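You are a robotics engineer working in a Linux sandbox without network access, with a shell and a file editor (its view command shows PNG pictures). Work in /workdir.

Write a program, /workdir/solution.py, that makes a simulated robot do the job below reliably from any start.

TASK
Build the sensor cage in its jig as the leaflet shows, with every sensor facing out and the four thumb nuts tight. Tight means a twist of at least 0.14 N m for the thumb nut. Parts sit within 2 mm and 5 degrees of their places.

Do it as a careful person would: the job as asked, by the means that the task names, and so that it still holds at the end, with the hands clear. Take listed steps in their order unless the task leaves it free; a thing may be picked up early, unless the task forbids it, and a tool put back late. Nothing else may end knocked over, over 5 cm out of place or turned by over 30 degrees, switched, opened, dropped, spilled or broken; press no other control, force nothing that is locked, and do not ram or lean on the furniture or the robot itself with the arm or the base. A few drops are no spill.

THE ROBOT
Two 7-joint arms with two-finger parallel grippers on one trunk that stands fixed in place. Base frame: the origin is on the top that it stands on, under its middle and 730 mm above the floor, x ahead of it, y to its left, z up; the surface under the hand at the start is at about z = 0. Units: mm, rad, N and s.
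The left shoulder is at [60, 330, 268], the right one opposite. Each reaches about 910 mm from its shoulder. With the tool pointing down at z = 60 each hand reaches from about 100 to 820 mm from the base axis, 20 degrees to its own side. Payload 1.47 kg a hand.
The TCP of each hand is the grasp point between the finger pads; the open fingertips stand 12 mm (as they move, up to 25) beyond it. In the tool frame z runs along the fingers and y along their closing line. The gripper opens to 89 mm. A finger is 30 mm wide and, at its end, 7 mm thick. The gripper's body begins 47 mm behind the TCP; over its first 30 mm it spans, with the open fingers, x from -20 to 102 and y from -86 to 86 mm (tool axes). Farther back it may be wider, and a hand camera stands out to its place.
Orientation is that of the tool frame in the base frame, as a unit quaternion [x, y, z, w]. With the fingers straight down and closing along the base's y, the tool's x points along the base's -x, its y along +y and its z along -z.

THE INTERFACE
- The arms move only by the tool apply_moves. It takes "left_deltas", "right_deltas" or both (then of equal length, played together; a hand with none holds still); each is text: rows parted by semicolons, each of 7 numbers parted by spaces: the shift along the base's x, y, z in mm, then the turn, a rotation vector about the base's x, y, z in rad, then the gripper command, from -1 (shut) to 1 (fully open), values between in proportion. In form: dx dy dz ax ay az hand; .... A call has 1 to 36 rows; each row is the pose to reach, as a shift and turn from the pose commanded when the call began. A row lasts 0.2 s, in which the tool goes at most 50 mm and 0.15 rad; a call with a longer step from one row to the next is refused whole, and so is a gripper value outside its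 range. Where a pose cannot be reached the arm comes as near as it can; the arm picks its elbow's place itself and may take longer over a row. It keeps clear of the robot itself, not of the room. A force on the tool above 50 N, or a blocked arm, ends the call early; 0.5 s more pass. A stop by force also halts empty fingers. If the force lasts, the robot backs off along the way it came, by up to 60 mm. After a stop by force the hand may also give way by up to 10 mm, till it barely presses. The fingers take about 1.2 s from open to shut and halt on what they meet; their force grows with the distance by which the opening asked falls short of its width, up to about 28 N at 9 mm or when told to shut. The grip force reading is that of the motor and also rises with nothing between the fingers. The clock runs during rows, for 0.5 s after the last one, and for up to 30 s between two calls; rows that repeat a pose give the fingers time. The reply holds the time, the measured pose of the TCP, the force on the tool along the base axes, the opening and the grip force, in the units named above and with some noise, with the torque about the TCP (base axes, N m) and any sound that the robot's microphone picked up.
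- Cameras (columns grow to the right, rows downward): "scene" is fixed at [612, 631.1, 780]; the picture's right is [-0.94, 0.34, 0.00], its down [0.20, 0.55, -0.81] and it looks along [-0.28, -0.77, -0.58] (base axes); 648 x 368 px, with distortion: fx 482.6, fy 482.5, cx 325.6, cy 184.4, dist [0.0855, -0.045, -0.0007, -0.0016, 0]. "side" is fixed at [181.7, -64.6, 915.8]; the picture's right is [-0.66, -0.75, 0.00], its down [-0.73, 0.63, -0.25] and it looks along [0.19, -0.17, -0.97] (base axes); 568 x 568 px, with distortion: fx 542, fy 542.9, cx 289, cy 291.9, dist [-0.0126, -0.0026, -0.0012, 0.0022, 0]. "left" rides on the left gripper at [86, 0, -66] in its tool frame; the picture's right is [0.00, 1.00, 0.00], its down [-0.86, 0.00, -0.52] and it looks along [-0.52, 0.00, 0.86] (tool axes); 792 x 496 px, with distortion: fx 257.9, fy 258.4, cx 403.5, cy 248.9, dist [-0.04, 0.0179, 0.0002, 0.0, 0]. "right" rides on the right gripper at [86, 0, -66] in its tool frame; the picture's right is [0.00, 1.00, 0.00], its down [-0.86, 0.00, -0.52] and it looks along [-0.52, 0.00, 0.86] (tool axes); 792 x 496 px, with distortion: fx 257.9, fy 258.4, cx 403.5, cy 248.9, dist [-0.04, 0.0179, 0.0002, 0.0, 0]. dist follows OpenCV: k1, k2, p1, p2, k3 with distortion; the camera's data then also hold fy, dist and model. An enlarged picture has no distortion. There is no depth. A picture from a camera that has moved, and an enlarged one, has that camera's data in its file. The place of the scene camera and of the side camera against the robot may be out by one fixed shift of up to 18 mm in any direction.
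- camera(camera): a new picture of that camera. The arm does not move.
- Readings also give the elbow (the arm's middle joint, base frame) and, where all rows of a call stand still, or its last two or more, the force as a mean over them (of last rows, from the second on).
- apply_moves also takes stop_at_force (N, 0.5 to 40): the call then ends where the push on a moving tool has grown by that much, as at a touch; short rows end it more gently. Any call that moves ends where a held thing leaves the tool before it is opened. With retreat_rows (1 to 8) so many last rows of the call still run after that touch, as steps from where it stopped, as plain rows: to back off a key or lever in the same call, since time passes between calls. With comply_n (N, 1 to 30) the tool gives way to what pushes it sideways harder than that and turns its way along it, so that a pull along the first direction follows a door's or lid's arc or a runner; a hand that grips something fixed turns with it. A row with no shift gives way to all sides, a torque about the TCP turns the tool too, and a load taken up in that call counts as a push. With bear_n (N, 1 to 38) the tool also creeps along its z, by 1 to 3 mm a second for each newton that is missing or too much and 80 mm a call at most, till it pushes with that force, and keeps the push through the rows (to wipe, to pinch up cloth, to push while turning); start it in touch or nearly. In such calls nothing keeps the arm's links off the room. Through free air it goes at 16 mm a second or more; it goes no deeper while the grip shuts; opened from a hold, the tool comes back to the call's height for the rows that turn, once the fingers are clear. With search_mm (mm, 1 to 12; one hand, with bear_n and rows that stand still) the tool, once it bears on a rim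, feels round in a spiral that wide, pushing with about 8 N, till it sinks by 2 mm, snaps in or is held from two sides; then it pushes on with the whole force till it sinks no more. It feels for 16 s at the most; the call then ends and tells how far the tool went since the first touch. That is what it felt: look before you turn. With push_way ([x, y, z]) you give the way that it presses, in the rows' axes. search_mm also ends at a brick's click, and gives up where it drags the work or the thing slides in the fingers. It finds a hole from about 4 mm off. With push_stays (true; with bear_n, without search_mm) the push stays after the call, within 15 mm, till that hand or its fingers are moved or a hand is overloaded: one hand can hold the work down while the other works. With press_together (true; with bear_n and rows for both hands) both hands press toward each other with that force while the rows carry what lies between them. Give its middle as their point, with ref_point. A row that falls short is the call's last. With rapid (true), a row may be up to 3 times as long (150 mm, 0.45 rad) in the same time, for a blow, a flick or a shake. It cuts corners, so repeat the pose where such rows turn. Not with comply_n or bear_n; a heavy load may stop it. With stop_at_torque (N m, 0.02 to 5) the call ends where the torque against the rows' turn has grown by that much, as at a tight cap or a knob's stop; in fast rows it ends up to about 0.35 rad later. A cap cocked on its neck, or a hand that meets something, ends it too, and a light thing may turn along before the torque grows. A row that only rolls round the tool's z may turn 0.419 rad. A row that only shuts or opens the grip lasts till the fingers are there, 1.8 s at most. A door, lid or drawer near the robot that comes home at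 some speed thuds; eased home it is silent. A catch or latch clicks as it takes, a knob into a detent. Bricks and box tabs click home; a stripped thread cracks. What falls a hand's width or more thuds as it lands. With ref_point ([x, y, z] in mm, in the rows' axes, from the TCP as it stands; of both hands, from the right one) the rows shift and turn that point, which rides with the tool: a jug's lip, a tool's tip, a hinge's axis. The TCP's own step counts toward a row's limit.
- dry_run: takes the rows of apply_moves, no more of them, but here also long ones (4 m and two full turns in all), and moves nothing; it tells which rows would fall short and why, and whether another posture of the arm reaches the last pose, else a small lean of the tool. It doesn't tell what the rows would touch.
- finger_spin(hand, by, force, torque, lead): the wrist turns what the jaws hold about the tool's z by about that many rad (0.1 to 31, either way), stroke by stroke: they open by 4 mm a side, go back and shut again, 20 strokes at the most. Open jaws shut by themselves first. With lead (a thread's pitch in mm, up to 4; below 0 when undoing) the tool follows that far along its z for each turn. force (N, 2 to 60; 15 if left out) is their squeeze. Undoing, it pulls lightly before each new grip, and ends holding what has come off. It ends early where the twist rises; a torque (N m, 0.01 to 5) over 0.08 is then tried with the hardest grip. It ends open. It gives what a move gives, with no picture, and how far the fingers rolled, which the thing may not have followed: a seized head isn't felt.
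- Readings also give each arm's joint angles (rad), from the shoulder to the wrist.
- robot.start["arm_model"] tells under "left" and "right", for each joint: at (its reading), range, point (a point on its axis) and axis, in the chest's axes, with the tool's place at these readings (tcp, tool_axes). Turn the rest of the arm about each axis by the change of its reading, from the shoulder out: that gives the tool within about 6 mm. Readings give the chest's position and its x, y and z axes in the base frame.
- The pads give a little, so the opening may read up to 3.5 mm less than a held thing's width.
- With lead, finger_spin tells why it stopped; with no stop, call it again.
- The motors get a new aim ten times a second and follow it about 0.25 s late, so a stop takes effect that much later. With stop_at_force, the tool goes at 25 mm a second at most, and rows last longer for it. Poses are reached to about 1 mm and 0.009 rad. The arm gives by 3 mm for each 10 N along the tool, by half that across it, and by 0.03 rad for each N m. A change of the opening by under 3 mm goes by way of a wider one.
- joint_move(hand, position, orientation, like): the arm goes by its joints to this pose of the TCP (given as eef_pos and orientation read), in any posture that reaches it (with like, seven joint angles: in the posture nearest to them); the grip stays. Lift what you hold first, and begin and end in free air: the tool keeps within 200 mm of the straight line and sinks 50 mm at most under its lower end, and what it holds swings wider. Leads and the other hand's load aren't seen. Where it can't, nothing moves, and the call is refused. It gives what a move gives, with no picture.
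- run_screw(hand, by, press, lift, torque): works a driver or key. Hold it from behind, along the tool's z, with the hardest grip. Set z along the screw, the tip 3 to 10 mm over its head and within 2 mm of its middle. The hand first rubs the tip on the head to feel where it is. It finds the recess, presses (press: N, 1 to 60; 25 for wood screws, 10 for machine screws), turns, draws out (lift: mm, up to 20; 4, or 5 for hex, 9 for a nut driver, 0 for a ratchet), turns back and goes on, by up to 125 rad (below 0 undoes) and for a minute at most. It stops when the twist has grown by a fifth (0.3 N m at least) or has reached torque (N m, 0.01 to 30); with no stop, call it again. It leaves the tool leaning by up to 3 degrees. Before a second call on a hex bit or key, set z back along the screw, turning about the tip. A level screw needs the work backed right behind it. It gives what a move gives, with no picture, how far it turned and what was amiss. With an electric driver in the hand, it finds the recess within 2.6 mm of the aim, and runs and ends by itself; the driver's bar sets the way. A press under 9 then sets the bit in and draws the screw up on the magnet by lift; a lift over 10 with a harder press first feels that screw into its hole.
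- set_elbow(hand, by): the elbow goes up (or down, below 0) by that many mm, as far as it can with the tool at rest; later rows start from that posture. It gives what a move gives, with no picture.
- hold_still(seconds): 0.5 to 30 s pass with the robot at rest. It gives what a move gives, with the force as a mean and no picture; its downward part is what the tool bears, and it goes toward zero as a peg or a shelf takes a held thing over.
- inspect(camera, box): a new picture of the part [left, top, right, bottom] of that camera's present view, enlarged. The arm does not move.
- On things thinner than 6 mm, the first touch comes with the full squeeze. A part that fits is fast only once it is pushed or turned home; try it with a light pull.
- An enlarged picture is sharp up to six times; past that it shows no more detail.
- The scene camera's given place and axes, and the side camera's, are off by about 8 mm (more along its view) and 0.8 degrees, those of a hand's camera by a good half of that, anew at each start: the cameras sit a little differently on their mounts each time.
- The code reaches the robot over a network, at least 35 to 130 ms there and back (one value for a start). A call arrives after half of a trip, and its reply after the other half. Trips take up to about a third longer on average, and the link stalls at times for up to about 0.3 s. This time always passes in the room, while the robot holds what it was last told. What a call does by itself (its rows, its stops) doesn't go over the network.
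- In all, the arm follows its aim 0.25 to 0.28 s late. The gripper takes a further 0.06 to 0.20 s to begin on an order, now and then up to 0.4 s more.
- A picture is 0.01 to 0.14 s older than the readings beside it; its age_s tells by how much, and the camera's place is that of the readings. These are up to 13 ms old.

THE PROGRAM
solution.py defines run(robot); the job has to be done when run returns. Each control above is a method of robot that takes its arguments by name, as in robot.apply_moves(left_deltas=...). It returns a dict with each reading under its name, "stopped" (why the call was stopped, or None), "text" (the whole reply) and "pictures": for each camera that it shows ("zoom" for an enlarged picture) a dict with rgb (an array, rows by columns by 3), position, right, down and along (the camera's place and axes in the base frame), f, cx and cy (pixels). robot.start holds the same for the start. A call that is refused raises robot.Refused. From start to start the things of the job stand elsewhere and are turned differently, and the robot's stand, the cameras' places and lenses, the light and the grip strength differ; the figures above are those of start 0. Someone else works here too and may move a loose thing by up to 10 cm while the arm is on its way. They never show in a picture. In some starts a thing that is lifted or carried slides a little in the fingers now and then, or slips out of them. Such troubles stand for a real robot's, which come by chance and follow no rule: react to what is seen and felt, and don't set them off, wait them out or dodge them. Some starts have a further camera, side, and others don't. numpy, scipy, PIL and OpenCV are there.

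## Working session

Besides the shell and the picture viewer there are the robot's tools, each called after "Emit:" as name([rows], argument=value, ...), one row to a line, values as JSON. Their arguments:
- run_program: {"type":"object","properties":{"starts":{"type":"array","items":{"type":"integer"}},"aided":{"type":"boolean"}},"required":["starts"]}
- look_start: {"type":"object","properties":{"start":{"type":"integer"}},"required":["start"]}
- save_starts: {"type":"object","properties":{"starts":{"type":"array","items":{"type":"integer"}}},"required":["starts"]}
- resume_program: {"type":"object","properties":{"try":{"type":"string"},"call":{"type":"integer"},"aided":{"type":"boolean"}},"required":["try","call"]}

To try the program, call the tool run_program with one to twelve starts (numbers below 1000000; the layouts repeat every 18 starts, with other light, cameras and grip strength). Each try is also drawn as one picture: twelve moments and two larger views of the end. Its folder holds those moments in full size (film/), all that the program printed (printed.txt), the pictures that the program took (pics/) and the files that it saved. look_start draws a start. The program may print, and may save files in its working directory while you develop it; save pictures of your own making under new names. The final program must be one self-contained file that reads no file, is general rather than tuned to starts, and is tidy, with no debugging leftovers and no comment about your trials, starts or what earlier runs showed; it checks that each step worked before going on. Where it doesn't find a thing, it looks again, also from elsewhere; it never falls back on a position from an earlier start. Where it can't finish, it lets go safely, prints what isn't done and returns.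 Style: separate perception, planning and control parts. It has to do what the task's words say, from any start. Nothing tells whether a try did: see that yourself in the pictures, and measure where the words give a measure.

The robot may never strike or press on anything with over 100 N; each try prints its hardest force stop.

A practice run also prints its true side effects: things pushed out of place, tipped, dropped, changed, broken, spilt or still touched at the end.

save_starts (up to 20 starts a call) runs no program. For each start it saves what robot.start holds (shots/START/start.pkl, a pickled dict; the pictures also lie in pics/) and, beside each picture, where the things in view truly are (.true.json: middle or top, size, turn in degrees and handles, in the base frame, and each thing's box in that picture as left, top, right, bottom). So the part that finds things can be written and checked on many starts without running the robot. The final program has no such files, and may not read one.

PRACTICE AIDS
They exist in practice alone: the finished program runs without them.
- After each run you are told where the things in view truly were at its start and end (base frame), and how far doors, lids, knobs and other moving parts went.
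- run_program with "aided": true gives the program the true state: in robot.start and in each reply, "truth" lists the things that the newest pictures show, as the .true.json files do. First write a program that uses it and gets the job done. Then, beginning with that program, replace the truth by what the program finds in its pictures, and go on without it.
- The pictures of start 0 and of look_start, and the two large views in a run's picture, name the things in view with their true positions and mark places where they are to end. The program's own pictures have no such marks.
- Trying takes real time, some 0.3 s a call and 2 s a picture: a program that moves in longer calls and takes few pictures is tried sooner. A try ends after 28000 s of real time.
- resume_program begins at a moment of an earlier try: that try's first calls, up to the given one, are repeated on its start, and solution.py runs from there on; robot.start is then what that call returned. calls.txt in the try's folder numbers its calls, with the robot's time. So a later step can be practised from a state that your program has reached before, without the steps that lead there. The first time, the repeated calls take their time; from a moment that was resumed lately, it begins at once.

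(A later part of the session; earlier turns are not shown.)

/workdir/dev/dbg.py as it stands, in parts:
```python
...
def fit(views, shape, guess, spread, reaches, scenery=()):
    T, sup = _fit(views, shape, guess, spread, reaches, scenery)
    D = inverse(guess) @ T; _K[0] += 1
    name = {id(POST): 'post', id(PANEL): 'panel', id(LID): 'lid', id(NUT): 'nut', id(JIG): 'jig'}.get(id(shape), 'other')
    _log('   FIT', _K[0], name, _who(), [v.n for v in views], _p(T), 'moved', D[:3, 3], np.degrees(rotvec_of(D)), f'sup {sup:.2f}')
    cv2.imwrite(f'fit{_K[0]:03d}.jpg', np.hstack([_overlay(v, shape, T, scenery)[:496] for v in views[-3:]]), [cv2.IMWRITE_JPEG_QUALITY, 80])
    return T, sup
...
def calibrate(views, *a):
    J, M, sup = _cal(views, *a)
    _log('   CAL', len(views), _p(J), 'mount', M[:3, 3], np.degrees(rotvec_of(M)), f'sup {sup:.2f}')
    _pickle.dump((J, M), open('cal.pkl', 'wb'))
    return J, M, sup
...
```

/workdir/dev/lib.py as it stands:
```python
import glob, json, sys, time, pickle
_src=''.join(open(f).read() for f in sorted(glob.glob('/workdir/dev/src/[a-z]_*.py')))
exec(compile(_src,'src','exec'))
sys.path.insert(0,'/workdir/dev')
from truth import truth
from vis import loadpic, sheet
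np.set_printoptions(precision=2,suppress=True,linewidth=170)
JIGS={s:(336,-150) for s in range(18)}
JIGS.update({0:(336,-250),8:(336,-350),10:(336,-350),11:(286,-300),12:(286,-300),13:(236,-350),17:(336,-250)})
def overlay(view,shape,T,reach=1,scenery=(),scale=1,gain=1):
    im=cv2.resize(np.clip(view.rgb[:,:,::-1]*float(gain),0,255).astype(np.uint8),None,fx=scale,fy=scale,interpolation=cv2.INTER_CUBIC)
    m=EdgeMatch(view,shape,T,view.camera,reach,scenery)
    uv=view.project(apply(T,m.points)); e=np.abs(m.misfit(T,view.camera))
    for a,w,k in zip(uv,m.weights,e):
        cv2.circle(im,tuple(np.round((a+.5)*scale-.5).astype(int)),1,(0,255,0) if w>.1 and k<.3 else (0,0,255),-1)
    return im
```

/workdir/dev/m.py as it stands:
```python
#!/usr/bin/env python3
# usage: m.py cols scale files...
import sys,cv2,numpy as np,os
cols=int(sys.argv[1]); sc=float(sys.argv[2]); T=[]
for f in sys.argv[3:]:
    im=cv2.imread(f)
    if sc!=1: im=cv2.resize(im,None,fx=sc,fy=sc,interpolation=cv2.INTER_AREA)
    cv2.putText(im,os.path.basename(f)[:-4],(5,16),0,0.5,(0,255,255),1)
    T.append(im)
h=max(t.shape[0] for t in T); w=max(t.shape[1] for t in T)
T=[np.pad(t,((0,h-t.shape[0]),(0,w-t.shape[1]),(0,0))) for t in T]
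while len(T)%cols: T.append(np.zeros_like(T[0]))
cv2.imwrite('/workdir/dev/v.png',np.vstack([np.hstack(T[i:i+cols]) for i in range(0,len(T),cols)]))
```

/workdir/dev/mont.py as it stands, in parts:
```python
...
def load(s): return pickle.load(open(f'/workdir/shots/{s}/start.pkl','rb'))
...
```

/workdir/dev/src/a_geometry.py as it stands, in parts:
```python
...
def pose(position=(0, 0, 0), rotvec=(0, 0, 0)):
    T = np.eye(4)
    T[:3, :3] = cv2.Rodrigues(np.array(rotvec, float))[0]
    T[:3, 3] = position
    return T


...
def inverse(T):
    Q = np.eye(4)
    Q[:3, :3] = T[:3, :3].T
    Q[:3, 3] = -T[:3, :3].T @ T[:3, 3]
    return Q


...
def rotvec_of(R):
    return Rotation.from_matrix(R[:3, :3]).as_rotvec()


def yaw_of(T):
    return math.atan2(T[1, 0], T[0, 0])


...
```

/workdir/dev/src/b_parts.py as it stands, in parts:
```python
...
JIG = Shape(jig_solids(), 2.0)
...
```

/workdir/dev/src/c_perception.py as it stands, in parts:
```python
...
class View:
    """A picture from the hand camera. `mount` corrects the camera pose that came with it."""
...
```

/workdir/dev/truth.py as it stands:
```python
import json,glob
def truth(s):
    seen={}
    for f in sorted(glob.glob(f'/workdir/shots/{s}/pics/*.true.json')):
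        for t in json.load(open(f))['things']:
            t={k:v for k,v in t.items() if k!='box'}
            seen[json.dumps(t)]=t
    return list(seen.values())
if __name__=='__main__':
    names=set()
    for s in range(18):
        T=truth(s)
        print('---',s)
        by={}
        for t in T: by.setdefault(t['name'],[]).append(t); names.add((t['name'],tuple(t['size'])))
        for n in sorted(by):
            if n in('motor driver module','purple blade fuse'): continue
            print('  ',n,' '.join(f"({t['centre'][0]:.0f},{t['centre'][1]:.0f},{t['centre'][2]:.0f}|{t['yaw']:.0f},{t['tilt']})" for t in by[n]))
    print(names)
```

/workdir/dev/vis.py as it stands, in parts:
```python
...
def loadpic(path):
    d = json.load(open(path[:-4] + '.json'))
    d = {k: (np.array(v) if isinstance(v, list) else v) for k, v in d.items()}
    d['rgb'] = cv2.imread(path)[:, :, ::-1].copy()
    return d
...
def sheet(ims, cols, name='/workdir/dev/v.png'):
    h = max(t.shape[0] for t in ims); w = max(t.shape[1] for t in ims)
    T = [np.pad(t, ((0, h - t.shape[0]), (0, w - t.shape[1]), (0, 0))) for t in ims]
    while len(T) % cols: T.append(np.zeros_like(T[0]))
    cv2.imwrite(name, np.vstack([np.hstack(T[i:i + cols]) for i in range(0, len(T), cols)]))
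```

```bash
cd /workdir; cut -c1-230 runs/010_start4/log.txt | sed -n 1,125p | grep -v "inspect\|camera"
```

```text
1 6s joint get_ready  [ 322.7 -331.3  296.1] F [0.2 0.4 0.2] T [-0.02  0.    0.01] w 88.6 0.1 el -99 [-1.12 -1.09  0.66  2.43  0.58  1.68  2.44]  
2 9s apply get_ready  [ 322.7 -331.3  296. ] F [-0.16  0.02 -0.13] T [0.01 0.02 0.03] w 4.5 0.1 el -99   
3 11s joint get_ready  [ 340.3 -229.8  320.1] F [ 0.4  0.1 -0.2] T [ 0.   -0.01  0.02] w 4.5 0.0 el -299 [-0.1  -0.66  0.31  2.33  0.19  1.46  2.43]  
5 13s joint find_jig>survey>ring>go_to>travel  [ 335.5 -149.9  310.1] F [ 0.1 -0.2 -0.1] T [-0.02  0.    0.02] w 4.5 0.0 el -267 [-0.23 -0.65  0.6   2.27  0.35  1.45  2.14]  
7 16s joint find_jig>survey>ring>go_to>travel  [ 335.9 -149.9  309.7] F [-0.5 -0.8  0.2] T [-0.01 -0.05  0.01] w 4.5 0.1 el -270 [-0.23 -0.65  0.6   2.27  0.35  1.45  1.14]  
9 18s joint find_jig>survey>ring>go_to>travel  [ 336.2 -150.   309.9] F [-0.1  0.8  0. ] T [ 0.01  0.   -0.01] w 4.5 0.0 el -272 [-0.2  -0.64  0.58  2.27  0.34  1.44  0.15]  
11 20s joint find_jig>survey>ring>go_to>travel  [ 336.2 -150.5  309.8] F [0.2 0.5 0.4] T [-0.04  0.01  0.  ] w 4.5 0.1 el -265 [-0.26 -0.66  0.61  2.27  0.36  1.45 -0.87]  
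13 22s joint find_jig>survey>ring>go_to>travel  [ 335.8 -149.9  309.8] F [-0.4 -0.1  0. ] T [0.03 0.02 0.03] w 4.5 0.0 el -265 [-0.25 -0.66  0.61  2.27  0.36  1.45 -1.87]  
15 24s joint find_jig>survey>ring>go_to>travel  [ 336.  -149.9  310.2] F [-0.2  0.4 -0.3] T [ 0.01  0.   -0.04] w 4.5 0.0 el -273 [-0.19 -0.64  0.57  2.27  0.33  1.44 -2.84]  
   CAL 6 [ 335.32 -149.78    0.  ] yaw 0.2 up [0. 0.] mount [ 0.24 -1.97  0.44] [-0.2   0.12  0.03] sup 0.80
17 29s joint find_jig>ring>go_to>travel  [ 335.  -149.4  259.3] F [-0.3 -0.9  0.2] T [-0.01  0.03 -0.04] w 4.5 0.0 el -281 [-0.14 -0.62  0.59  2.41  0.34  1.29 -1.33]  
19 32s joint find_jig>ring>go_to>travel  [ 335.2 -150.1  259.7] F [-0.1  0.3  0.2] T [ 0.01  0.02 -0.01] w 4.5 0.0 el -277 [-0.17 -0.63  0.6   2.41  0.36  1.29  0.65]  
21 34s joint find_jig>ring>go_to>travel  [ 335.6 -149.8  174.5] F [0.3 1.  0.2] T [-0.01 -0.01  0.  ] w 4.5 0.0 el -296 [-0.05 -0.5   0.6   2.6   0.33  1.    1.72]  
23 38s joint find_jig>ring>go_to>travel  [ 335.4 -149.8  174.8] F [0.6 0.4 1.2] T [-0.01 -0.01  0.04] w 4.5 0.0 el -296 [-0.04 -0.5   0.59  2.6   0.32  1.   -0.27]  
25 41s joint find_jig>ring>go_to>travel  [ 335.3 -149.7  174.5] F [0.8 0.5 0.8] T [-0.01 -0.03  0.02] w 4.5 0.0 el -300 [-0.03 -0.5   0.58  2.6   0.32  0.99 -2.26]  
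   CAL 5 [ 335.29 -149.76    0.  ] yaw 0.2 up [0. 0.] mount [-0.41 -0.77  0.64] [0.04 0.15 0.09] sup 0.85
27 44s joint find>examine>go_to>travel  [ 336.2 -150.7  260.3] F [0.1 0.9 0.1] T [-0.02 -0.01 -0.01] w 4.5 0.1 el -290 [-0.1  -0.61  0.55  2.41  0.32  1.28 -2.23]  
28 49s joint find>examine>go_to>travel  [ 335.5 -150.1  259.8] F [ 0.1 -0.8  0.4] T [ 0.04  0.   -0.01] w 4.5 0.0 el -279 [-0.16 -0.63  0.59  2.4   0.35  1.29  1.77]  
29 51s joint find>examine>go_to>travel  [358.1  42.1 174.4] F [-0.3  0.3 -0.2] T [0.01 0.04 0.  ] w 4.5 0.1 el -270 [ 0.85  0.08  0.04  2.1  -0.01  0.96  1.77]  
31 54s joint find>examine>go_to>travel  [ 335.1 -150.7  259.5] F [ 0.1 -0.2 -0.6] T [-0.02  0.    0.04] w 4.5 0.2 el -278 [-0.15 -0.63  0.59  2.41  0.35  1.29  1.77]  
32 60s joint find>examine>go_to>travel  [ 335.8 -150.2  259.9] F [0.4 1.  0.3] T [ 0.    0.   -0.01] w 4.5 0.0 el -289 [-0.08 -0.6   0.54  2.41  0.31  1.28 -2.89]  
33 61s joint find>examine>go_to>travel  [357.4  42.5 175.6] F [-0.5  0.1 -0.1] T [-0.05 -0.03  0.  ] w 4.5 0.1 el -302 [-0.24  0.21  1.19  2.1  -0.24  0.98 -2.94]  
   FIT 1 post find>examine [30, 34] [358.3   37.52   8.69] yaw 5.0 up [-0.2   0.35] moved [ 0.37 -0.71  0.69] [-0.36 -0.18  5.  ] sup 0.46
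35 64s joint pick>travel  [ 335.6 -150.5  259.9] F [-0.7 -0.7  0.7] T [-0.01 -0.01 -0.01] w 4.5 0.1 el -283 [-0.14 -0.62  0.58  2.41  0.34  1.29 -2.93]  
36 71s joint pick>travel  [ 335.7 -150.1  260.2] F [ 0.3  0.1 -0.4] T [ 0.01 -0.02 -0.05] w 4.5 0.1 el -276 [-0.16 -0.63  0.6   2.4   0.35  1.29  2.38]  
37 73s joint pick>travel  [357.7  39.2 174.9] F [0.5 0.1 0.9] T [-0.01  0.02  0.01] w 4.5 0.0 el -272 [ 0.74  0.08  0.16  2.11 -0.03  0.96  2.4 ]  
38 74s apply pick  [356.8  37.8 137.4] F [-0.4 -0.4  0. ] T [ 0.01 -0.03  0.03] w 27.6 0.0 el -264   
   FIT 2 post pick [30, 34, 39] [358.69  38.36   7.27] yaw 5.3 up [-0.06  0.18] moved [ 0.46  0.81 -1.41] [0.18 0.12 0.31] sup 0.57
40 76s apply pick  [357.7  38.8 117.8] F [ 0.2  0.2 -0.2] T [ 0.01  0.02 -0.02] w 27.6 0.1 el -258   
41 79s apply pick {'stop_at_force': 6} [357.7  38.7  78.3] F [ 0.6  0.4 -0.2] T [ 0.01 -0.01 -0.03] w 27.6 0.0 el -241   
42 81s apply pick  [357.9  38.8  78.4] F [0.46 0.15 0.14] T [ 0.02 -0.04 -0.01] w 15.3 27.3 el -243   
43 82s apply pick  [358.8  38.4  98.4] F [-0.2  0.1 -0.2] T [-0.01 -0.01  0.02] w 15.3 26.5 el -249   
44 84s apply pick  [358.4  38.9 221.5] F [-0.8  0.2  0.1] T [-0.01 -0.03 -0.01] w 15.3 26.7 el -284   
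   FIT 3 post pick>in_hand [45] [358.35  38.52 150.33] yaw 5.8 up [-0.04  0.67] moved [ 0.55 -0.12  0.19] [-0.64 -0.07  0.19] sup 0.76
46 87s joint place>travel  [ 336.  -150.6  259.9] F [0.4 0.4 0.2] T [-0.01  0.02  0.  ] w 4.9 1.1 el -277 [-0.16 -0.63  0.6   2.4   0.35  1.29  2.37]   heard: thud
47 88s joint place>travel  [ 336.1 -150.4  260. ] F [-0.1 -0.1  0.5] T [-0.03  0.   -0.03] w 0.0 21.4 el -277 [-0.16 -0.63  0.6   2.4   0.35  1.29  2.37] stopped (right hand): the held thing left the tool; the commanded pose is no
48 94s joint place>travel  [ 379.2 -105.7  221.2] F [ 0.   0.2 -0.2] T [-0.02 -0.02  0.01] w 0.0 22.1 el -305 [ 0.03 -0.3   0.54  2.32  0.17  1.08 -2.67]  
49 96s apply place  [ 379.  -104.9  178.7] F [ 0.4 -0.2  0.2] T [ 0.    0.01 -0.02] w 0.0 22.0 el -302   
   FIT 4 post place>in_hand [50] [ 378.   -104.98  107.49] yaw -89.8 up [-0.01  0.11] moved [ 0. -0. -0.] [ 0.  0. -0.] sup 0.00
51 97s apply place  [ 379.3 -105.9  168.4] F [ 0.3 -0.1  0.2] T [-0.03  0.    0.01] w 0.0 21.9 el -303   
52 98s apply place  [ 379.3 -106.   168.6] F [-0.2  0.5 -0.8] T [ 0.03  0.02 -0.01] w 0.0 21.5 el -303   
53 102s apply place {'stop_at_force': 5} [ 379.3 -106.1  160.7] F [-0.5  0.4 -0.4] T [ 0.03  0.03 -0.01] w 0.0 22.4 el -302   
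54 105s apply place {'stop_at_force': 12} [ 380.1 -105.1  119.7] F [0.1 0.  0.9] T [-0.03  0.03  0.03] w 0.0 22.2 el -298  stopped in row 14 (right hand): the force on the tool changed by as much as was asked; the commanded pose n
55 107s apply place {'stop_at_force': 10} [ 379.2 -105.1  119.6] F [-1.   0.3  0. ] T [0.02 0.03 0.  ] w 0.0 21.7 el -300  stopped in row 6 (right hand): the force on the tool changed by as much as was asked; the commanded pose no
56 108s apply place  [ 379.3 -105.   119.6] F [-0.19  0.09  0.23] T [0.01 0.05 0.02] w 0.0 21.4 el -300   
57 110s apply place  [ 378.9 -105.2  119.6] F [ 0.09 -0.27  0.21] T [ 0.    0.   -0.02] w 28.0 0.1 el -300   
58 111s apply place  [ 378.3 -105.6  175.4] F [ 0.7 -0.6 -0.1] T [-0.02  0.01  0.  ] w 28.0 0.1 el -301   
   FIT 5 post place [59] [ 379.69 -105.55   11.35] yaw 0.0 up [0.04 0.06] moved [0.55 0.06 0.85] [-0.06  0.04 -0.17] sup 0.19
60 113s joint find>examine>go_to>travel  [ 335.7 -150.3  259.9] F [-0.6 -0.2 -0.4] T [0.03 0.01 0.01] w 28.0 0.1 el -290 [-0.09 -0.61  0.55  2.41  0.32  1.28 -2.61]  
61 119s joint find>examine>go_to>travel  [ 335.8 -150.2  259.5] F [0.  0.5 0.3] T [0.02 0.   0.01] w 28.0 0.1 el -279 [-0.16 -0.63  0.6   2.41  0.35  1.29  1.84]  
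62 121s joint find>examine>go_to>travel  [307.3  32.6 174.1] F [ 0.1 -0.1 -0.3] T [0.02 0.   0.01] w 28.0 0.0 el -296 [ 0.92 -0.04  0.05  2.24  0.    0.94  1.84]  
64 124s joint find>examine>go_to>travel  [ 335.5 -150.   259.8] F [-0.3  0.7  0. ] T [ 0.   -0.01  0.  ] w 28.0 0.1 el -280 [-0.16 -0.63  0.6   2.4   0.35  1.29  1.85]  
65 130s joint find>examine>go_to>travel  [ 335.9 -150.5  259.6] F [0.3 0.6 0.6] T [ 0.   -0.02 -0.01] w 28.0 0.1 el -283 [-0.11 -0.61  0.56  2.41  0.33  1.28 -3.  ]  
66 133s joint find>examine>go_to>travel  [308.2  31.7 174.9] F [ 0.   0.7 -0.4] T [-0.01 -0.05  0.01] w 28.0 0.1 el -299 [ 1.46 -0.04 -0.49  2.25 -0.03  0.93 -3.02]  
   FIT 6 post find>examine [63, 67] [306.64  32.58   7.06] yaw 15.3 up [ 0.1  -0.01] moved [-0.2  -0.4  -0.94] [0.04 0.09 0.25] sup 0.52
68 138s joint pick>travel  [ 336.  -150.6  259.5] F [ 0.8  0.6 -0.4] T [-0.02  0.01  0.  ] w 28.0 0.1 el -286 [-0.12 -0.61  0.56  2.41  0.33  1.28 -3.  ]  
69 144s joint pick>travel  [ 335.8 -150.3  259.8] F [ 0.7  0.4 -0.1] T [-0.01  0.02 -0.03] w 28.0 0.0 el -276 [-0.18 -0.64  0.61  2.41  0.36  1.3   2.26]  
70 146s joint pick>travel  [306.4  33.1 175.2] F [ 0.4 -0.9  0.1] T [ 0.03 -0.02  0.01] w 28.0 0.1 el -297 [ 0.91 -0.04  0.06  2.25  0.01  0.93  2.27]  
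71 148s apply pick  [304.9  33.  135.2] F [0.7 0.5 0.4] T [-0.03 -0.01  0.01] w 28.0 0.1 el -283   
   FIT 7 post pick [63, 67, 72] [306.22  32.77   7.22] yaw 12.2 up [0.05 0.08] moved [-0.36  0.29  0.16] [-0.1  -0.02 -3.04] sup 0.52
73 150s apply pick  [306.5  32.7 116.1] F [-0.4 -0.2 -0.7] T [ 0.01  0.01 -0.01] w 28.0 0.1 el -274   
74 153s apply pick {'stop_at_force': 6} [306.6  32.   77.9] F [ 0.1 -0.4 -0.3] T [-0.01  0.   -0.03] w 28.0 0.0 el -254   
75 154s apply pick  [306.6  32.1  78.1] F [-0.05  0.02  0.03] T [0.04 0.01 0.  ] w 15.0 26.4 el -254   
76 156s apply pick  [305.3  33.2  98.2] F [ 0.6 -0.3 -0.1] T [-0.01  0.   -0.02] w 15.0 26.2 el -264   
77 158s apply pick  [306.4  32.9 221. ] F [-0.6  0.2 -0.2] T [0.   0.02 0.02] w 15.0 26.7 el -309   
   FIT 8 post pick>in_hand [78] [305.94  34.35 150.35] yaw 12.6 up [ 0.04 -0.19] moved [0.58 0.74 0.16] [ 0.02 -0.09  0.28] sup 0.76
79 161s joint place>travel  [ 290.8 -106.8  220.3] F [ 0.4  0.2 -1. ] T [ 0.02  0.02 -0.02] w 15.0 27.1 el -221 [-0.34 -0.88  0.89  2.49  0.66  1.36  1.73]  
80 162s apply place  [ 290.2 -106.9  178.6] F [ 0.4 -0.1 -0.2] T [ 0.01 -0.04 -0.03] w 15.0 26.8 el -220   
   FIT 9 post place>in_hand [81] [ 289.95 -105.68  107.98] yaw 0.7 up [0.49 0.03] moved [0.29 0.75 0.17] [-0.08  0.34  0.23] sup 0.75
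82 164s apply place  [ 290.5 -106.5  169.7] F [-0.2  0.1 -1.1] T [ 0.03 -0.04 -0.05] w 15.0 26.5 el -219   
83 165s apply place  [ 290.4 -106.7  168.5] F [-0.7 -1.3 -0.1] T [0.01 0.   0.02] w 15.0 27.0 el -222   
84 169s apply place {'stop_at_force': 5} [ 291.2 -106.8  161.6] F [-0.3 -0.4 -0.2] T [ 0.05  0.02 -0.01] w 15.0 26.8 el -221   
85 173s apply place {'stop_at_force': 12} [ 291.2 -106.5   89.2] F [-0.1  1.  -1.2] T [-0.01 -0.04  0.01] w 15.0 27.1 el -208   
86 176s apply place {'stop_at_force': 10} [ 291.6 -105.8   80.1] F [-1.  -0.1  6.1] T [-0.13  0.03  0.  ] w 15.0 26.9 el -202   
87 178s apply place  [ 291.7 -105.8   80.1] F [-0.39 -0.91  6.  ] T [-0.1   0.05 -0.01] w 15.0 26.6 el -202   
88 180s apply place  [ 291.5 -105.9   80.1] F [0.04 0.02 0.03] T [-0.01  0.   -0.01] w 28.1 0.1 el -206   
89 182s apply place  [ 291.  -106.7  174.1] F [-1.1  0.1  0. ] T [0.   0.03 0.01] w 28.1 0.1 el -225   
   FIT 10 post place [90] [ 290.34 -105.32   10.36] yaw 90.0 up [ 0.3  -0.03] moved [ 0.59  0.8  -0.14] [ 0.3  -0.03 -0.2 ] sup 0.73
91 184s joint find>examine>go_to>travel  [ 336.  -150.8  260.4] F [-0.7  0.5  0.3] T [0.01 0.01 0.01] w 28.1 0.1 el -277 [-0.16 -0.63  0.6   2.41  0.35  1.29  1.72]  
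92 187s joint find>examine>go_to>travel  [ 336.  -150.6  260.1] F [ 0.   0.2 -0.5] T [0.02 0.02 0.  ] w 28.1 0.1 el -282 [-0.15 -0.62  0.59  2.4   0.35  1.29  0.09]  
93 188s joint find>examine>go_to>travel  [312.2 -15.7 174.6] F [ 0.8  0.4 -0.6] T [-0.02 -0.02 -0.01] w 27.9 0.0 el -303 [ 0.29 -0.18  0.59  2.37  0.13  0.94  0.09]  
95 190s joint find>examine>go_to>travel  [ 336.1 -150.4  259.7] F [ 0.   0.2 -0.3] T [ 0.03 -0.02 -0.01] w 28.3 0.1 el -275 [-0.17 -0.63  0.6   2.41  0.36  1.29  0.09]  
96 192s joint find>examine>go_to>travel  [ 335.9 -150.2  259.6] F [ 0.   0.4 -0.1] T [-0.01  0.   -0.01] w 28.3 0.0 el -279 [-0.15 -0.62  0.59  2.41  0.35  1.29  1.5 ]  
97 194s joint find>examine>go_to>travel  [312.3 -16.  175.3] F [ 0.1 -0.5  0.7] T [ 0.03 -0.05 -0.04] w 28.3 0.1 el -303 [ 0.27 -0.18  0.61  2.36  0.13  0.94  1.49]  
   FIT 11 post find>examine [94, 98] [309.62 -15.22   7.7 ] yaw 5.5 up [-0.11  0.07] moved [ 0.08 -0.25 -0.3 ] [-0.07 -0.11  5.47] sup 0.50
99 198s joint pick>travel  [309.3 -15.3 175. ] F [-0.2  0.   0.4] T [ 0.01 -0.03  0.  ] w 28.3 0.1 el -305 [ 0.35 -0.18  0.53  2.37  0.11  0.93  0.72]  
100 199s apply pick  [308.7 -16.2 137. ] F [1.2 0.1 0.1] T [0.01 0.05 0.  ] w 27.8 0.1 el -298   
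   FIT 12 post pick [94, 98, 101] [309.53 -15.16   7.6 ] yaw 5.5 up [-0.11  0.13] moved [-0.08  0.07 -0.09] [-0.07  0.    0.05] sup 0.61
102 202s apply pick  [308.9 -16.  116.5] F [ 0.7  0.2 -0.2] T [0.02 0.01 0.02] w 28.2 0.0 el -291   
103 204s apply pick {'stop_at_force': 6} [309.9 -14.3  78.3] F [ 0.6 -0.2 -0.2] T [-0.01  0.01 -0.01] w 28.0 0.1 el -282   
104 206s apply pick  [309.9 -14.2  78.3] F [-0.14 -0.28  0.15] T [0.01 0.   0.01] w 15.3 26.9 el -282   
105 208s apply pick  [309.4 -15.2  98.7] F [ 1.   0.8 -0.2] T [-0.01  0.    0.  ] w 15.3 26.6 el -288   
106 210s apply pick  [309.2 -16.4 220.7] F [-0.3  0.1  0.5] T [0.02 0.03 0.01] w 15.3 26.6 el -312   
   FIT 13 post pick>in_hand [107] [308.55 -16.47 149.59] yaw 5.5 up [-0.32  0.34] moved [ 0.17  0.23 -0.09] [-0.15 -0.33  0.  ] sup 0.70
108 212s joint place>travel  [ 335.7 -151.2  259.9] F [ 0.2 -0.3 -0.3] T [ 0.04  0.01 -0.01] w 15.3 26.8 el -276 [-0.17 -0.63  0.6   2.4   0.36  1.3   0.67]  
109 216s joint place>travel  [ 335.9 -149.9  259.9] F [ 0.2 -0.1 -0.5] T [0.   0.01 0.01] w 15.3 26.9 el -280 [-0.15 -0.63  0.59  2.41  0.35  1.29 -1.5 ]  
110 217s joint place>travel  [ 291.2 -193.7  220.7] F [-0.5 -1.  -0.4] T [0.03 0.   0.  ] w 15.3 26.9 el -256 [-0.21 -0.89  0.6   2.65  0.47  1.32 -1.51]  
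```

View /workdir/runs/010_start4/film.png

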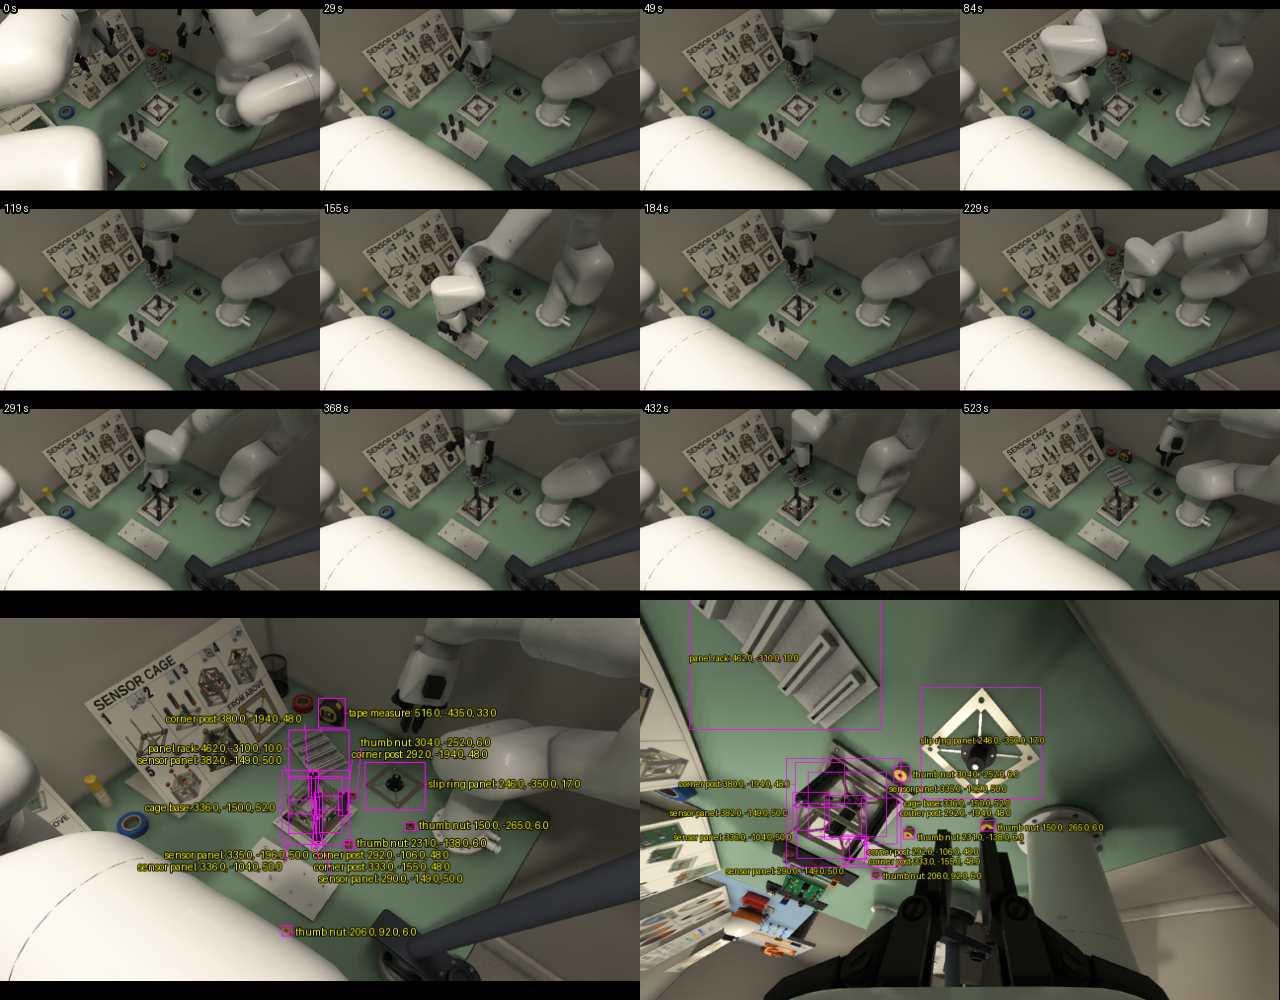

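```bash
cd /workdir; cat > dev/lg <<'E'
#!/bin/bash
# usage: lg run_dir from to [extra exclude]
awk -v a=$2 -v b=$3 '/^[0-9]/{n=$1} n>=a&&n<=b' /workdir/runs/$1/log.txt | grep -v " inspect \| camera ${4:+\|$4}" | sed -E 's/ +/ /g; s/\[ /[/g; s/ \]/]/g; s/; the commanded pose.*//; s/\(right hand\): the force on the tool changed by as much as was asked/F/; s/\{.stop_at_force.: ([0-9.]+)\}/sf\1/; s/>go_to>travel//' | cut -c1-${W:-200}
E
chmod +x dev/lg; dev/lg 010_start4 150 215 " joint "; dev/lg 010_start4 276 290; cat runs/010_start13/log.txt | head -8 | cut -c1-150
```

```text
150 294s apply place [379.5 -194.4 78.6] F [-0.02 -0.11 0.52] T [0.01 -0.01 0.01] w 27.8 0.0 el -292 
151 296s apply place [379.8 -195.3 175.4] F [0.5 -0.4 0.] T [-0.01 0.03 -0.01] w 27.8 0.1 el -281 
 FIT 20 post place [152] [379.55 -194.26 9.2] yaw -90.1 up [-0.22 0.34] moved [0.64 0.12 -1.3] [0.22 -0.34 -0.3] sup 0.74
 FIT 21 panel find>examine [154, 158] [516.81 -330.3 5.89] yaw 69.8 up [-1.48 0.53] moved [0.18 1.01 -0.07] [0.44 -0.03 1.56] sup 0.73
 SENSOR 0.195
162 321s apply pick [513.4 -330.6 128.6] F [-0.4 -0.4 -0.6] T [-0.03 0. -0.01] w 16.0 0.0 el -334 
 FIT 22 panel pick [154, 158, 163] [516.82 -330.33 5.85] yaw 69.7 up [-1.43 0.51] moved [-0.03 -0.02 -0.04] [0.05 -0. -0.13] sup 0.73
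164 323s apply pick [515.4 -330.4 108.4] F [-0.1 0.8 1.] T [-0.01 0.01 -0.01] w 16.0 0.0 el -331 
165 325s apply pick sf6 [514.7 -329.6 83.3] F [-0.2 -0.9 -0.6] T [0.01 0. -0.01] w 16.0 0.1 el -330 
166 327s apply pick [515.5 -330.1 83.9] F [0.82 -0.22 0.14] T [-0.03 -0.01 0.02] w 2.1 22.3 el -330 
167 329s apply pick [514.7 -329.9 104.2] F [-0.4 0.7 0.7] T [0. -0.03 -0.01] w 1.6 23.1 el -331 
168 331s apply pick [515.1 -330.4 229.] F [-0.2 0.1 -0.3] T [-0.05 0. -0.02] w 1.6 22.7 el -328 
 FIT 23 panel pick>in_hand [169] [514.45 -329.93 150.35] yaw 69.6 up [-0.01 0.16] moved [0.08 0.18 0.01] [-0.07 0.02 0.07] sup 0.99
173 338s apply place [334.7 -106.3 176.4] F [-0.1 -0.2 -0.3] T [0. 0.01 -0.01] w 1.6 23.1 el -297 
 FIT 24 panel place>in_hand [174] [334.51 -106.02 98.65] yaw 0.2 up [0.07 0.16] moved [-0.09 0.17 0.07] [-0.15 -0.02 0.04] sup 0.99
175 340s apply place [334.4 -105.1 167.8] F [0.7 0.4 0.7] T [-0.02 -0.01 -0.03] w 1.6 22.9 el -300 
176 341s apply place [334.4 -105. 166.8] F [0.1 0.3 -0.2] T [0. 0.01 0.02] w 1.6 22.7 el -300 
177 344s apply place sf5 [334.8 -105.2 159.3] F [-0.8 0.4 -0.2] T [0. -0.03 0.] w 1.6 22.6 el -295 
178 348s apply place sf12 [335.7 -106.5 102.1] F [0.8 -0.1 -1.3] T [0.02 -0.01 -0.02] w 1.6 22.8 el -294 
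179 351s apply place sf10 [335.6 -105. 92.5] F [-1.5 -1.2 7.6] T [-0.08 0.1 -0.02] w 1.6 23.4 el -295 
180 352s apply place [335.8 -105. 92.5] F [-2.05 -0.78 7.35] T [-0.04 0.13 -0.01] w 1.6 23.3 el -296 
181 354s apply place [335.6 -105.1 92.5] F [0.08 -0.2 -0.08] T [-0.02 -0.03 0.02] w 16.1 0.1 el -294 
182 356s apply place [333.9 -106. 175.8] F [0.5 0.1 -0.3] T [-0.02 0.01 -0.01] w 16.1 0.0 el -301 
 FIT 25 panel place [183] [335.15 -105.56 15.7] yaw 0.4 up [0. 0.08] moved [0.01 0.2 0.2] [-0.08 0. 0.17] sup 0.95
 FIT 26 panel find>examine [187, 191] [481.38 -317.12 6.49] yaw 69.7 up [-1.4 0.45] moved [-0.27 1.23 0.53] [0.53 -0.08 1.42] sup 0.68
 SENSOR 0.198
195 378s apply pick [477. -314.5 130.4] F [0.4 -0.2 -0.1] T [-0.05 0.02 -0.03] w 16.1 0.1 el -318 
 FIT 27 panel pick [187, 191, 196] [481.38 -317.1 6.53] yaw 69.7 up [-1.42 0.43] moved [0.02 0.01 0.04] [-0.01 -0.03 0.04] sup 0.63
197 379s apply pick [479.5 -316.1 110.7] F [0.3 0.7 0.2] T [0. 0.01 0.01] w 16.1 0.0 el -330 
198 381s apply pick sf6 [479.3 -316.8 84.7] F [-0.2 0.2 0.] T [0.01 0. -0.01] w 16.1 0.1 el -342 
199 383s apply pick [479.5 -316.9 84.8] F [0.79 -0.23 -0.06] T [-0.05 -0.06 -0.01] w 2.1 23.6 el -337 
200 385s apply pick [480.8 -316.7 105.6] F [-0.1 -0.2 0.1] T [0. -0.02 0.] w 1.6 22.7 el -335 
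201 387s apply pick [477.9 -315.5 229.6] F [0.4 0.1 0.] T [-0.03 0.02 -0.01] w 1.6 22.9 el -302 
 FIT 28 panel pick>in_hand [202] [477.5 -315.06 151.01] yaw 69.7 up [-0.36 0.08] moved [0.09 0.12 -0.01] [-0.28 0.02 -0.17] sup 0.84
204 390s apply place [291. -150.3 177.] F [-0.8 -0.4 -0.8] T [-0.01 0. -0.01] w 1.6 22.8 el -285 
 FIT 29 panel place>in_hand [205] [289.97 -149.84 98.19] yaw 90.1 up [0.22 -0.03] moved [-0.02 0.23 0.02] [0.02 0. 0.19] sup 0.98
206 392s apply place [291.3 -150. 167.5] F [0. 0. -0.4] T [-0.04 0.01 -0.02] w 1.6 23.1 el -284 
207 393s apply place [291.1 -150.2 166.3] F [0.3 -0.6 0.7] T [0.01 -0.01 0.] w 1.6 22.0 el -284 
208 396s apply place sf5 [291.9 -150.3 158.8] F [0.3 0.7 0.] T [-0.04 0.02 -0.01] w 1.6 22.3 el -283 
209 400s apply place sf12 [290.7 -150.2 101.7] F [1.7 -0.2 -0.2] T [0.01 -0.04 0.05] w 2.1 23.3 el -281 
210 403s apply place sf10 [292.3 -149.5 93.6] F [-0.7 -1.2 7.7] T [-0.02 0.05 0.04] w 2.1 23.6 el -278 
211 404s apply place [292.3 -149.4 93.6] F [-1.07 -1. 7.69] T [-0.01 0.02 -0.01] w 2.1 23.3 el -278 
212 406s apply place [292.2 -149.5 93.7] F [0.29 0.08 0.09] T [-0.02 -0.03 0.] w 16.1 0.1 el -278 
213 408s apply place [290.8 -150.1 174.4] F [1.1 -0.4 -0.6] T [0.01 0.01 0.03] w 16.1 0.0 el -287 
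 FIT 30 panel place [214] [291.32 -149.91 15.51] yaw 90.0 up [0.01 0.] moved [-0. -0.03 0.01] [0.01 0. -0.21] sup 1.00
276 511s apply place [379.6 -148.7 95.1] F [-0.24 0.14 0.34] T [-0.03 0. 0.01] w 16.0 0.0 el -295 
277 512s apply place [380. -148.8 175.6] F [-0.4 0.7 0.4] T [0. -0.02 0.] w 16.0 0.1 el -288 
 FIT 40 panel place [278] [379.3 -149.62 15.5] yaw -89.4 up [0.01 0.] moved [-0. 0.01 0.] [-0.01 -0. 0.39] sup 0.99
279 519s joint find>examine [336.3 -150.3 260.4] F [-0.3 -0.9 0.8] T [0. -0.01 0.] w 16.0 0.1 el -277 [-0.15 -0.62 0.59 2.4 0.35 1.29 1.88] 
280 521s joint find>examine [336.1 -150.3 260.2] F [0.3 0. 0.3] T [-0.02 0.02 0.01] w 16.0 0.0 el -276 [-0.16 -0.62 0.6 2.4 0.35 1.29 0.26] 
281 523s joint find>examine [254.6 -382.4 185.6] F [-0.1 0.9 -0.4] T [-0.08 0.01 0.04] w 16.0 0.0 el -215 [-0.59 -0.91 0.07 2.85 0.28 1.33 0.23] stopped (right hand): the force on the tool passed its 
 TROUBLE find>examine the arm was stopped: stopped (right hand): the force on the tool passed its limit at 55 N (the readings are from after the stop)
Traceback (most recent call last):
 File "solution.py", line 1325, in run
 try: _run(_Spy(robot))
 ~~~~^^^^^^^^^^^^^
 File "solution.py", line 1256, in run
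 Builder(robot).build()
 ~~~~~~~~~~~~~~~~~~~~^^
 File "solution.py", line 1251, in build
 part, views = self.find(kind)
 ~~~~~~~~~^^^^^^
 File "solution.py", line 1170, in find
 found = self.examine(kind, guesses[0])
 File "solution.py", line 1156, in examine
 if self.go_to(top @ upright(0, 0, 0, turn)):
 ~~~~~~~~~~^^^^^^^^^^^^^^^^^^^^^^^^^^^^^^
 File "solution.py", line 1081, in go_to
 self.travel(target, angles)
 ~~~~~~~~~~~^^^^^^^^^^^^^^^^
 File "solution.py", line 1073, in travel
 raise Trouble(f'the arm was stopped: {hand.stopped}')
<run_path>.Trouble: the arm was stopped: stopped (right hand): the force on the tool passed its limit at 55 N (the readings are from after the stop)

1 6s joint get_ready  [ 417.7 -476.1  250.2] F [0.  0.2 0.2] T [-0.01 -0.02  0.  ] w 88.7 0.0 el -249 [-1.15 -0.38  0.67  2.27  0.26  1.19  2.53]  
2 9s apply get_ready  [ 417.7 -476.1  250.1] F [ 0.12  0.   -0.06] T [-0.01  0.    0.01] w 3.7 0.1 el -249   
3 11s joint get_ready  [ 339.5 -229.   319.6] F [0.3 0.7 0.2] T [-0.02  0.01 -0.02] w 3.7 0.1 el -298 [-0.1  -0.67  0.31  2.33  0.19  1.46  2.52]  
4 camera find_jig
5 14s joint find_jig>survey>ring>go_to>travel  [ 520.2 -308.4  310.3] F [ 0.6 -0.3 -0.3] T [0.01 0.   0.01] w 3.7 0.1 el -309 [-0.85 -0.1   0.86  1.87
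6 camera find_jig>survey
7 16s joint find_jig>survey>ring>go_to>travel  [ 519.8 -308.   309.9] F [ 0.3 -0.2 -0.3] T [0.01 0.01 0.03] w 3.7 0.1 el -311 [-0.76 -0.09  0.77  1.87
8 camera find_jig>survey
```

```bash
cd /workdir/runs/010_start4; python ../../dev/m.py 1 0.6 fit002.jpg fit007.jpg fit022.jpg fit027.jpg; python - <<'E'
import cv2,numpy as np
a=cv2.imread('/workdir/dev/v.png')
b=np.hstack([cv2.resize(cv2.imread(f'fit{k:03d}.jpg'),None,fx=.6,fy=.6,interpolation=cv2.INTER_AREA) for k in (9,24,25)])
w=min(a.shape[1],b.shape[1]); cv2.imwrite('/workdir/dev/v.png',np.vstack([a[:,:w],b[:,:w]]))
E
```

```text
(no output)
```

View /workdir/dev/v.png

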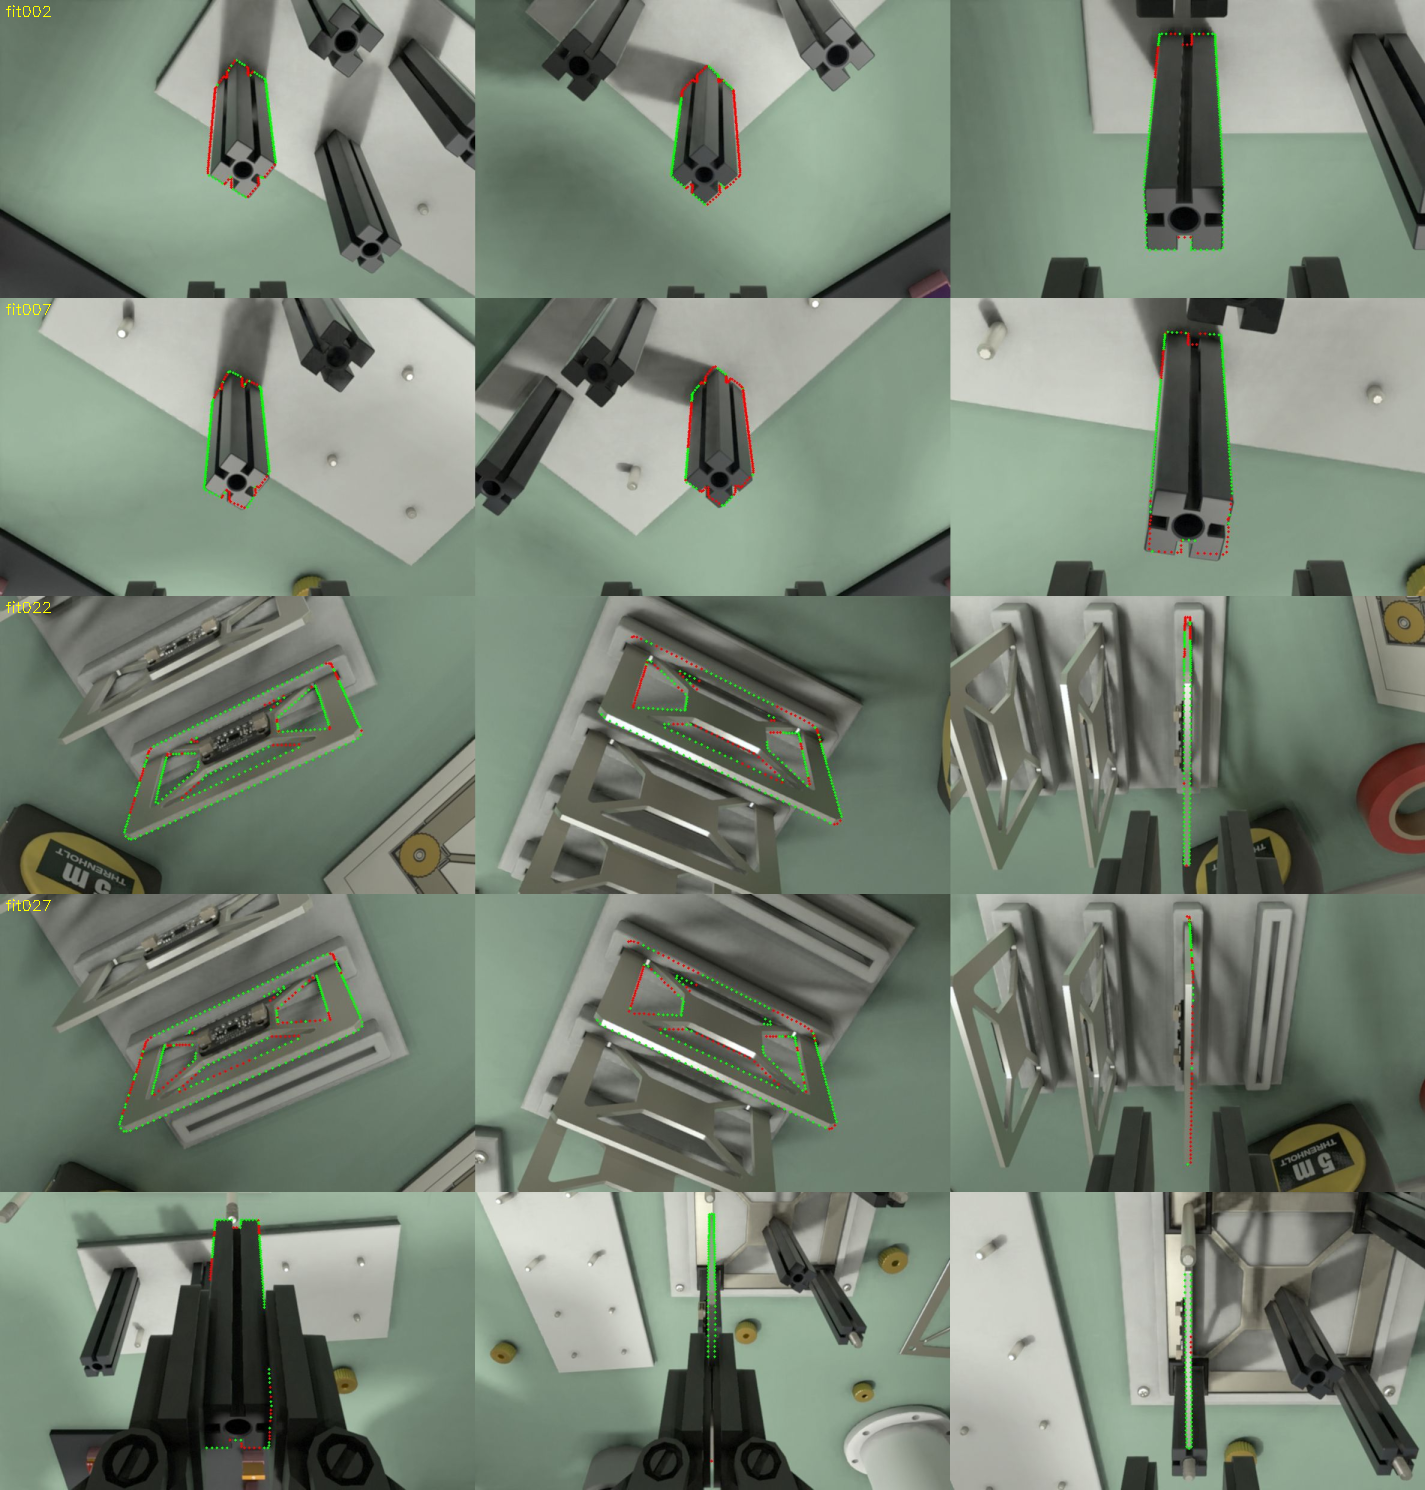

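```bash
cd /workdir/dev; ls ../runs/010_start4/pics | head -40 | tr '\n' ' '; cat ../runs/010_start4/pics/018_zoom.json | cut -c1-600; cat > t8.py <<'E'
from lib import *
import sys
d=sys.argv[1]
jig,mount=pickle.load(open(d+'/cal.pkl','rb'))
fs=sorted(glob.glob(d+'/pics/*zoom.png'))[:5]
V=[View(loadpic(f),4.5,mount) for f in fs]
for k in range(2):
    jig,mount,sup=calibrate(V,jig,mount,(1,.6,.4,.3))
    print(jig[:3,3],math.degrees(yaw_of(jig)),mount[:3,3],np.degrees(rotvec_of(mount)),sup)
ims=[]
for v,f in zip(V,fs):
    v.mount=mount
    T,sup=fit([v],JIG,jig,(1,1,1,0,0,.01),(1,.6,.4,.3)); D=inverse(jig)@T
    T2,sup2=fit([v],JIG,jig,(1,1,1,0.01,0.01,.01),(1,.6,.4,.3)); D2=inverse(jig)@T2
    print(f[-12:],json.load(open(f[:-3]+'json')).get('age_s'),v.focal[0].round(),D[:3,3],np.degrees(rotvec_of(D)),round(sup,2),'|',D2[:3,3],np.degrees(rotvec_of(D2)),round(sup2,2))
    ims.append(overlay(v,JIG,jig,.5))
sheet(ims[1:],2)
E
python t8.py ../runs/010_start4
```

```text
000_left.json 000_left.png 000_right.json 000_right.png 000_scene.json 000_scene.png 000_side.json 000_side.png 005_right.json 005_right.png 008_right.json 008_right.png 010_right.json 010_right.png 012_right.json 012_right.png 015_right.json 015_right.png 017_right.json 017_right.png 019_right.json 019_right.png 022_zoom.json 022_zoom.png 024_zoom.json 024_zoom.png 027_zoom.json 027_zoom.png 029_zoom.json 029_zoom.png 032_zoom.json 032_zoom.png 037_zoom.json 037_zoom.png 042_zoom.json 042_zoom.png 048_zoom.json 048_zoom.png 056_zoom.json 056_zoom.png [ 335.29 -149.76    0.  ] 0.18197819710650776 [-0.39 -0.76  0.64] [0.05 0.14 0.09] 0.8494256442098728
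[ 335.29 -149.77    0.  ] 0.17418614945190355 [-0.38 -0.76  0.64] [0.05 0.14 0.1 ] 0.8484942564420987
022_zoom.png 0.087 998.0 [-0.01 -0.   -0.07] [ 0.  0. -0.] 0.9 | [ 0.01  0.03 -0.03] [ 0.05 -0.03  0.01] 0.9
024_zoom.png 0.101 797.0 [-0.16  0.03  0.26] [ 0.    0.   -0.02] 0.87 | [-0.13 -0.04  0.43] [-0.08  0.03  0.03] 0.86
027_zoom.png 0.095 658.0 [ 0.01 -0.1   0.13] [ 0.  0. -0.] 0.88 | [-0.04 -0.15  0.21] [-0.07  0.06  0.02] 0.86
029_zoom.png 0.086 565.0 [ 0.03 -0.04  0.27] [0. 0. 0.] 0.82 | [ 0.05 -0.04  0.26] [ 0.   -0.01  0.  ] 0.82
032_zoom.png 0.076 567.0 [ 0.12 -0.03 -0.31] [0. 0. 0.] 0.85 | [ 0.05  0.01 -0.17] [0.02 0.06 0.  ] 0.83cat: ../runs/010_start4/pics/018_zoom.json: No such file or directory
```

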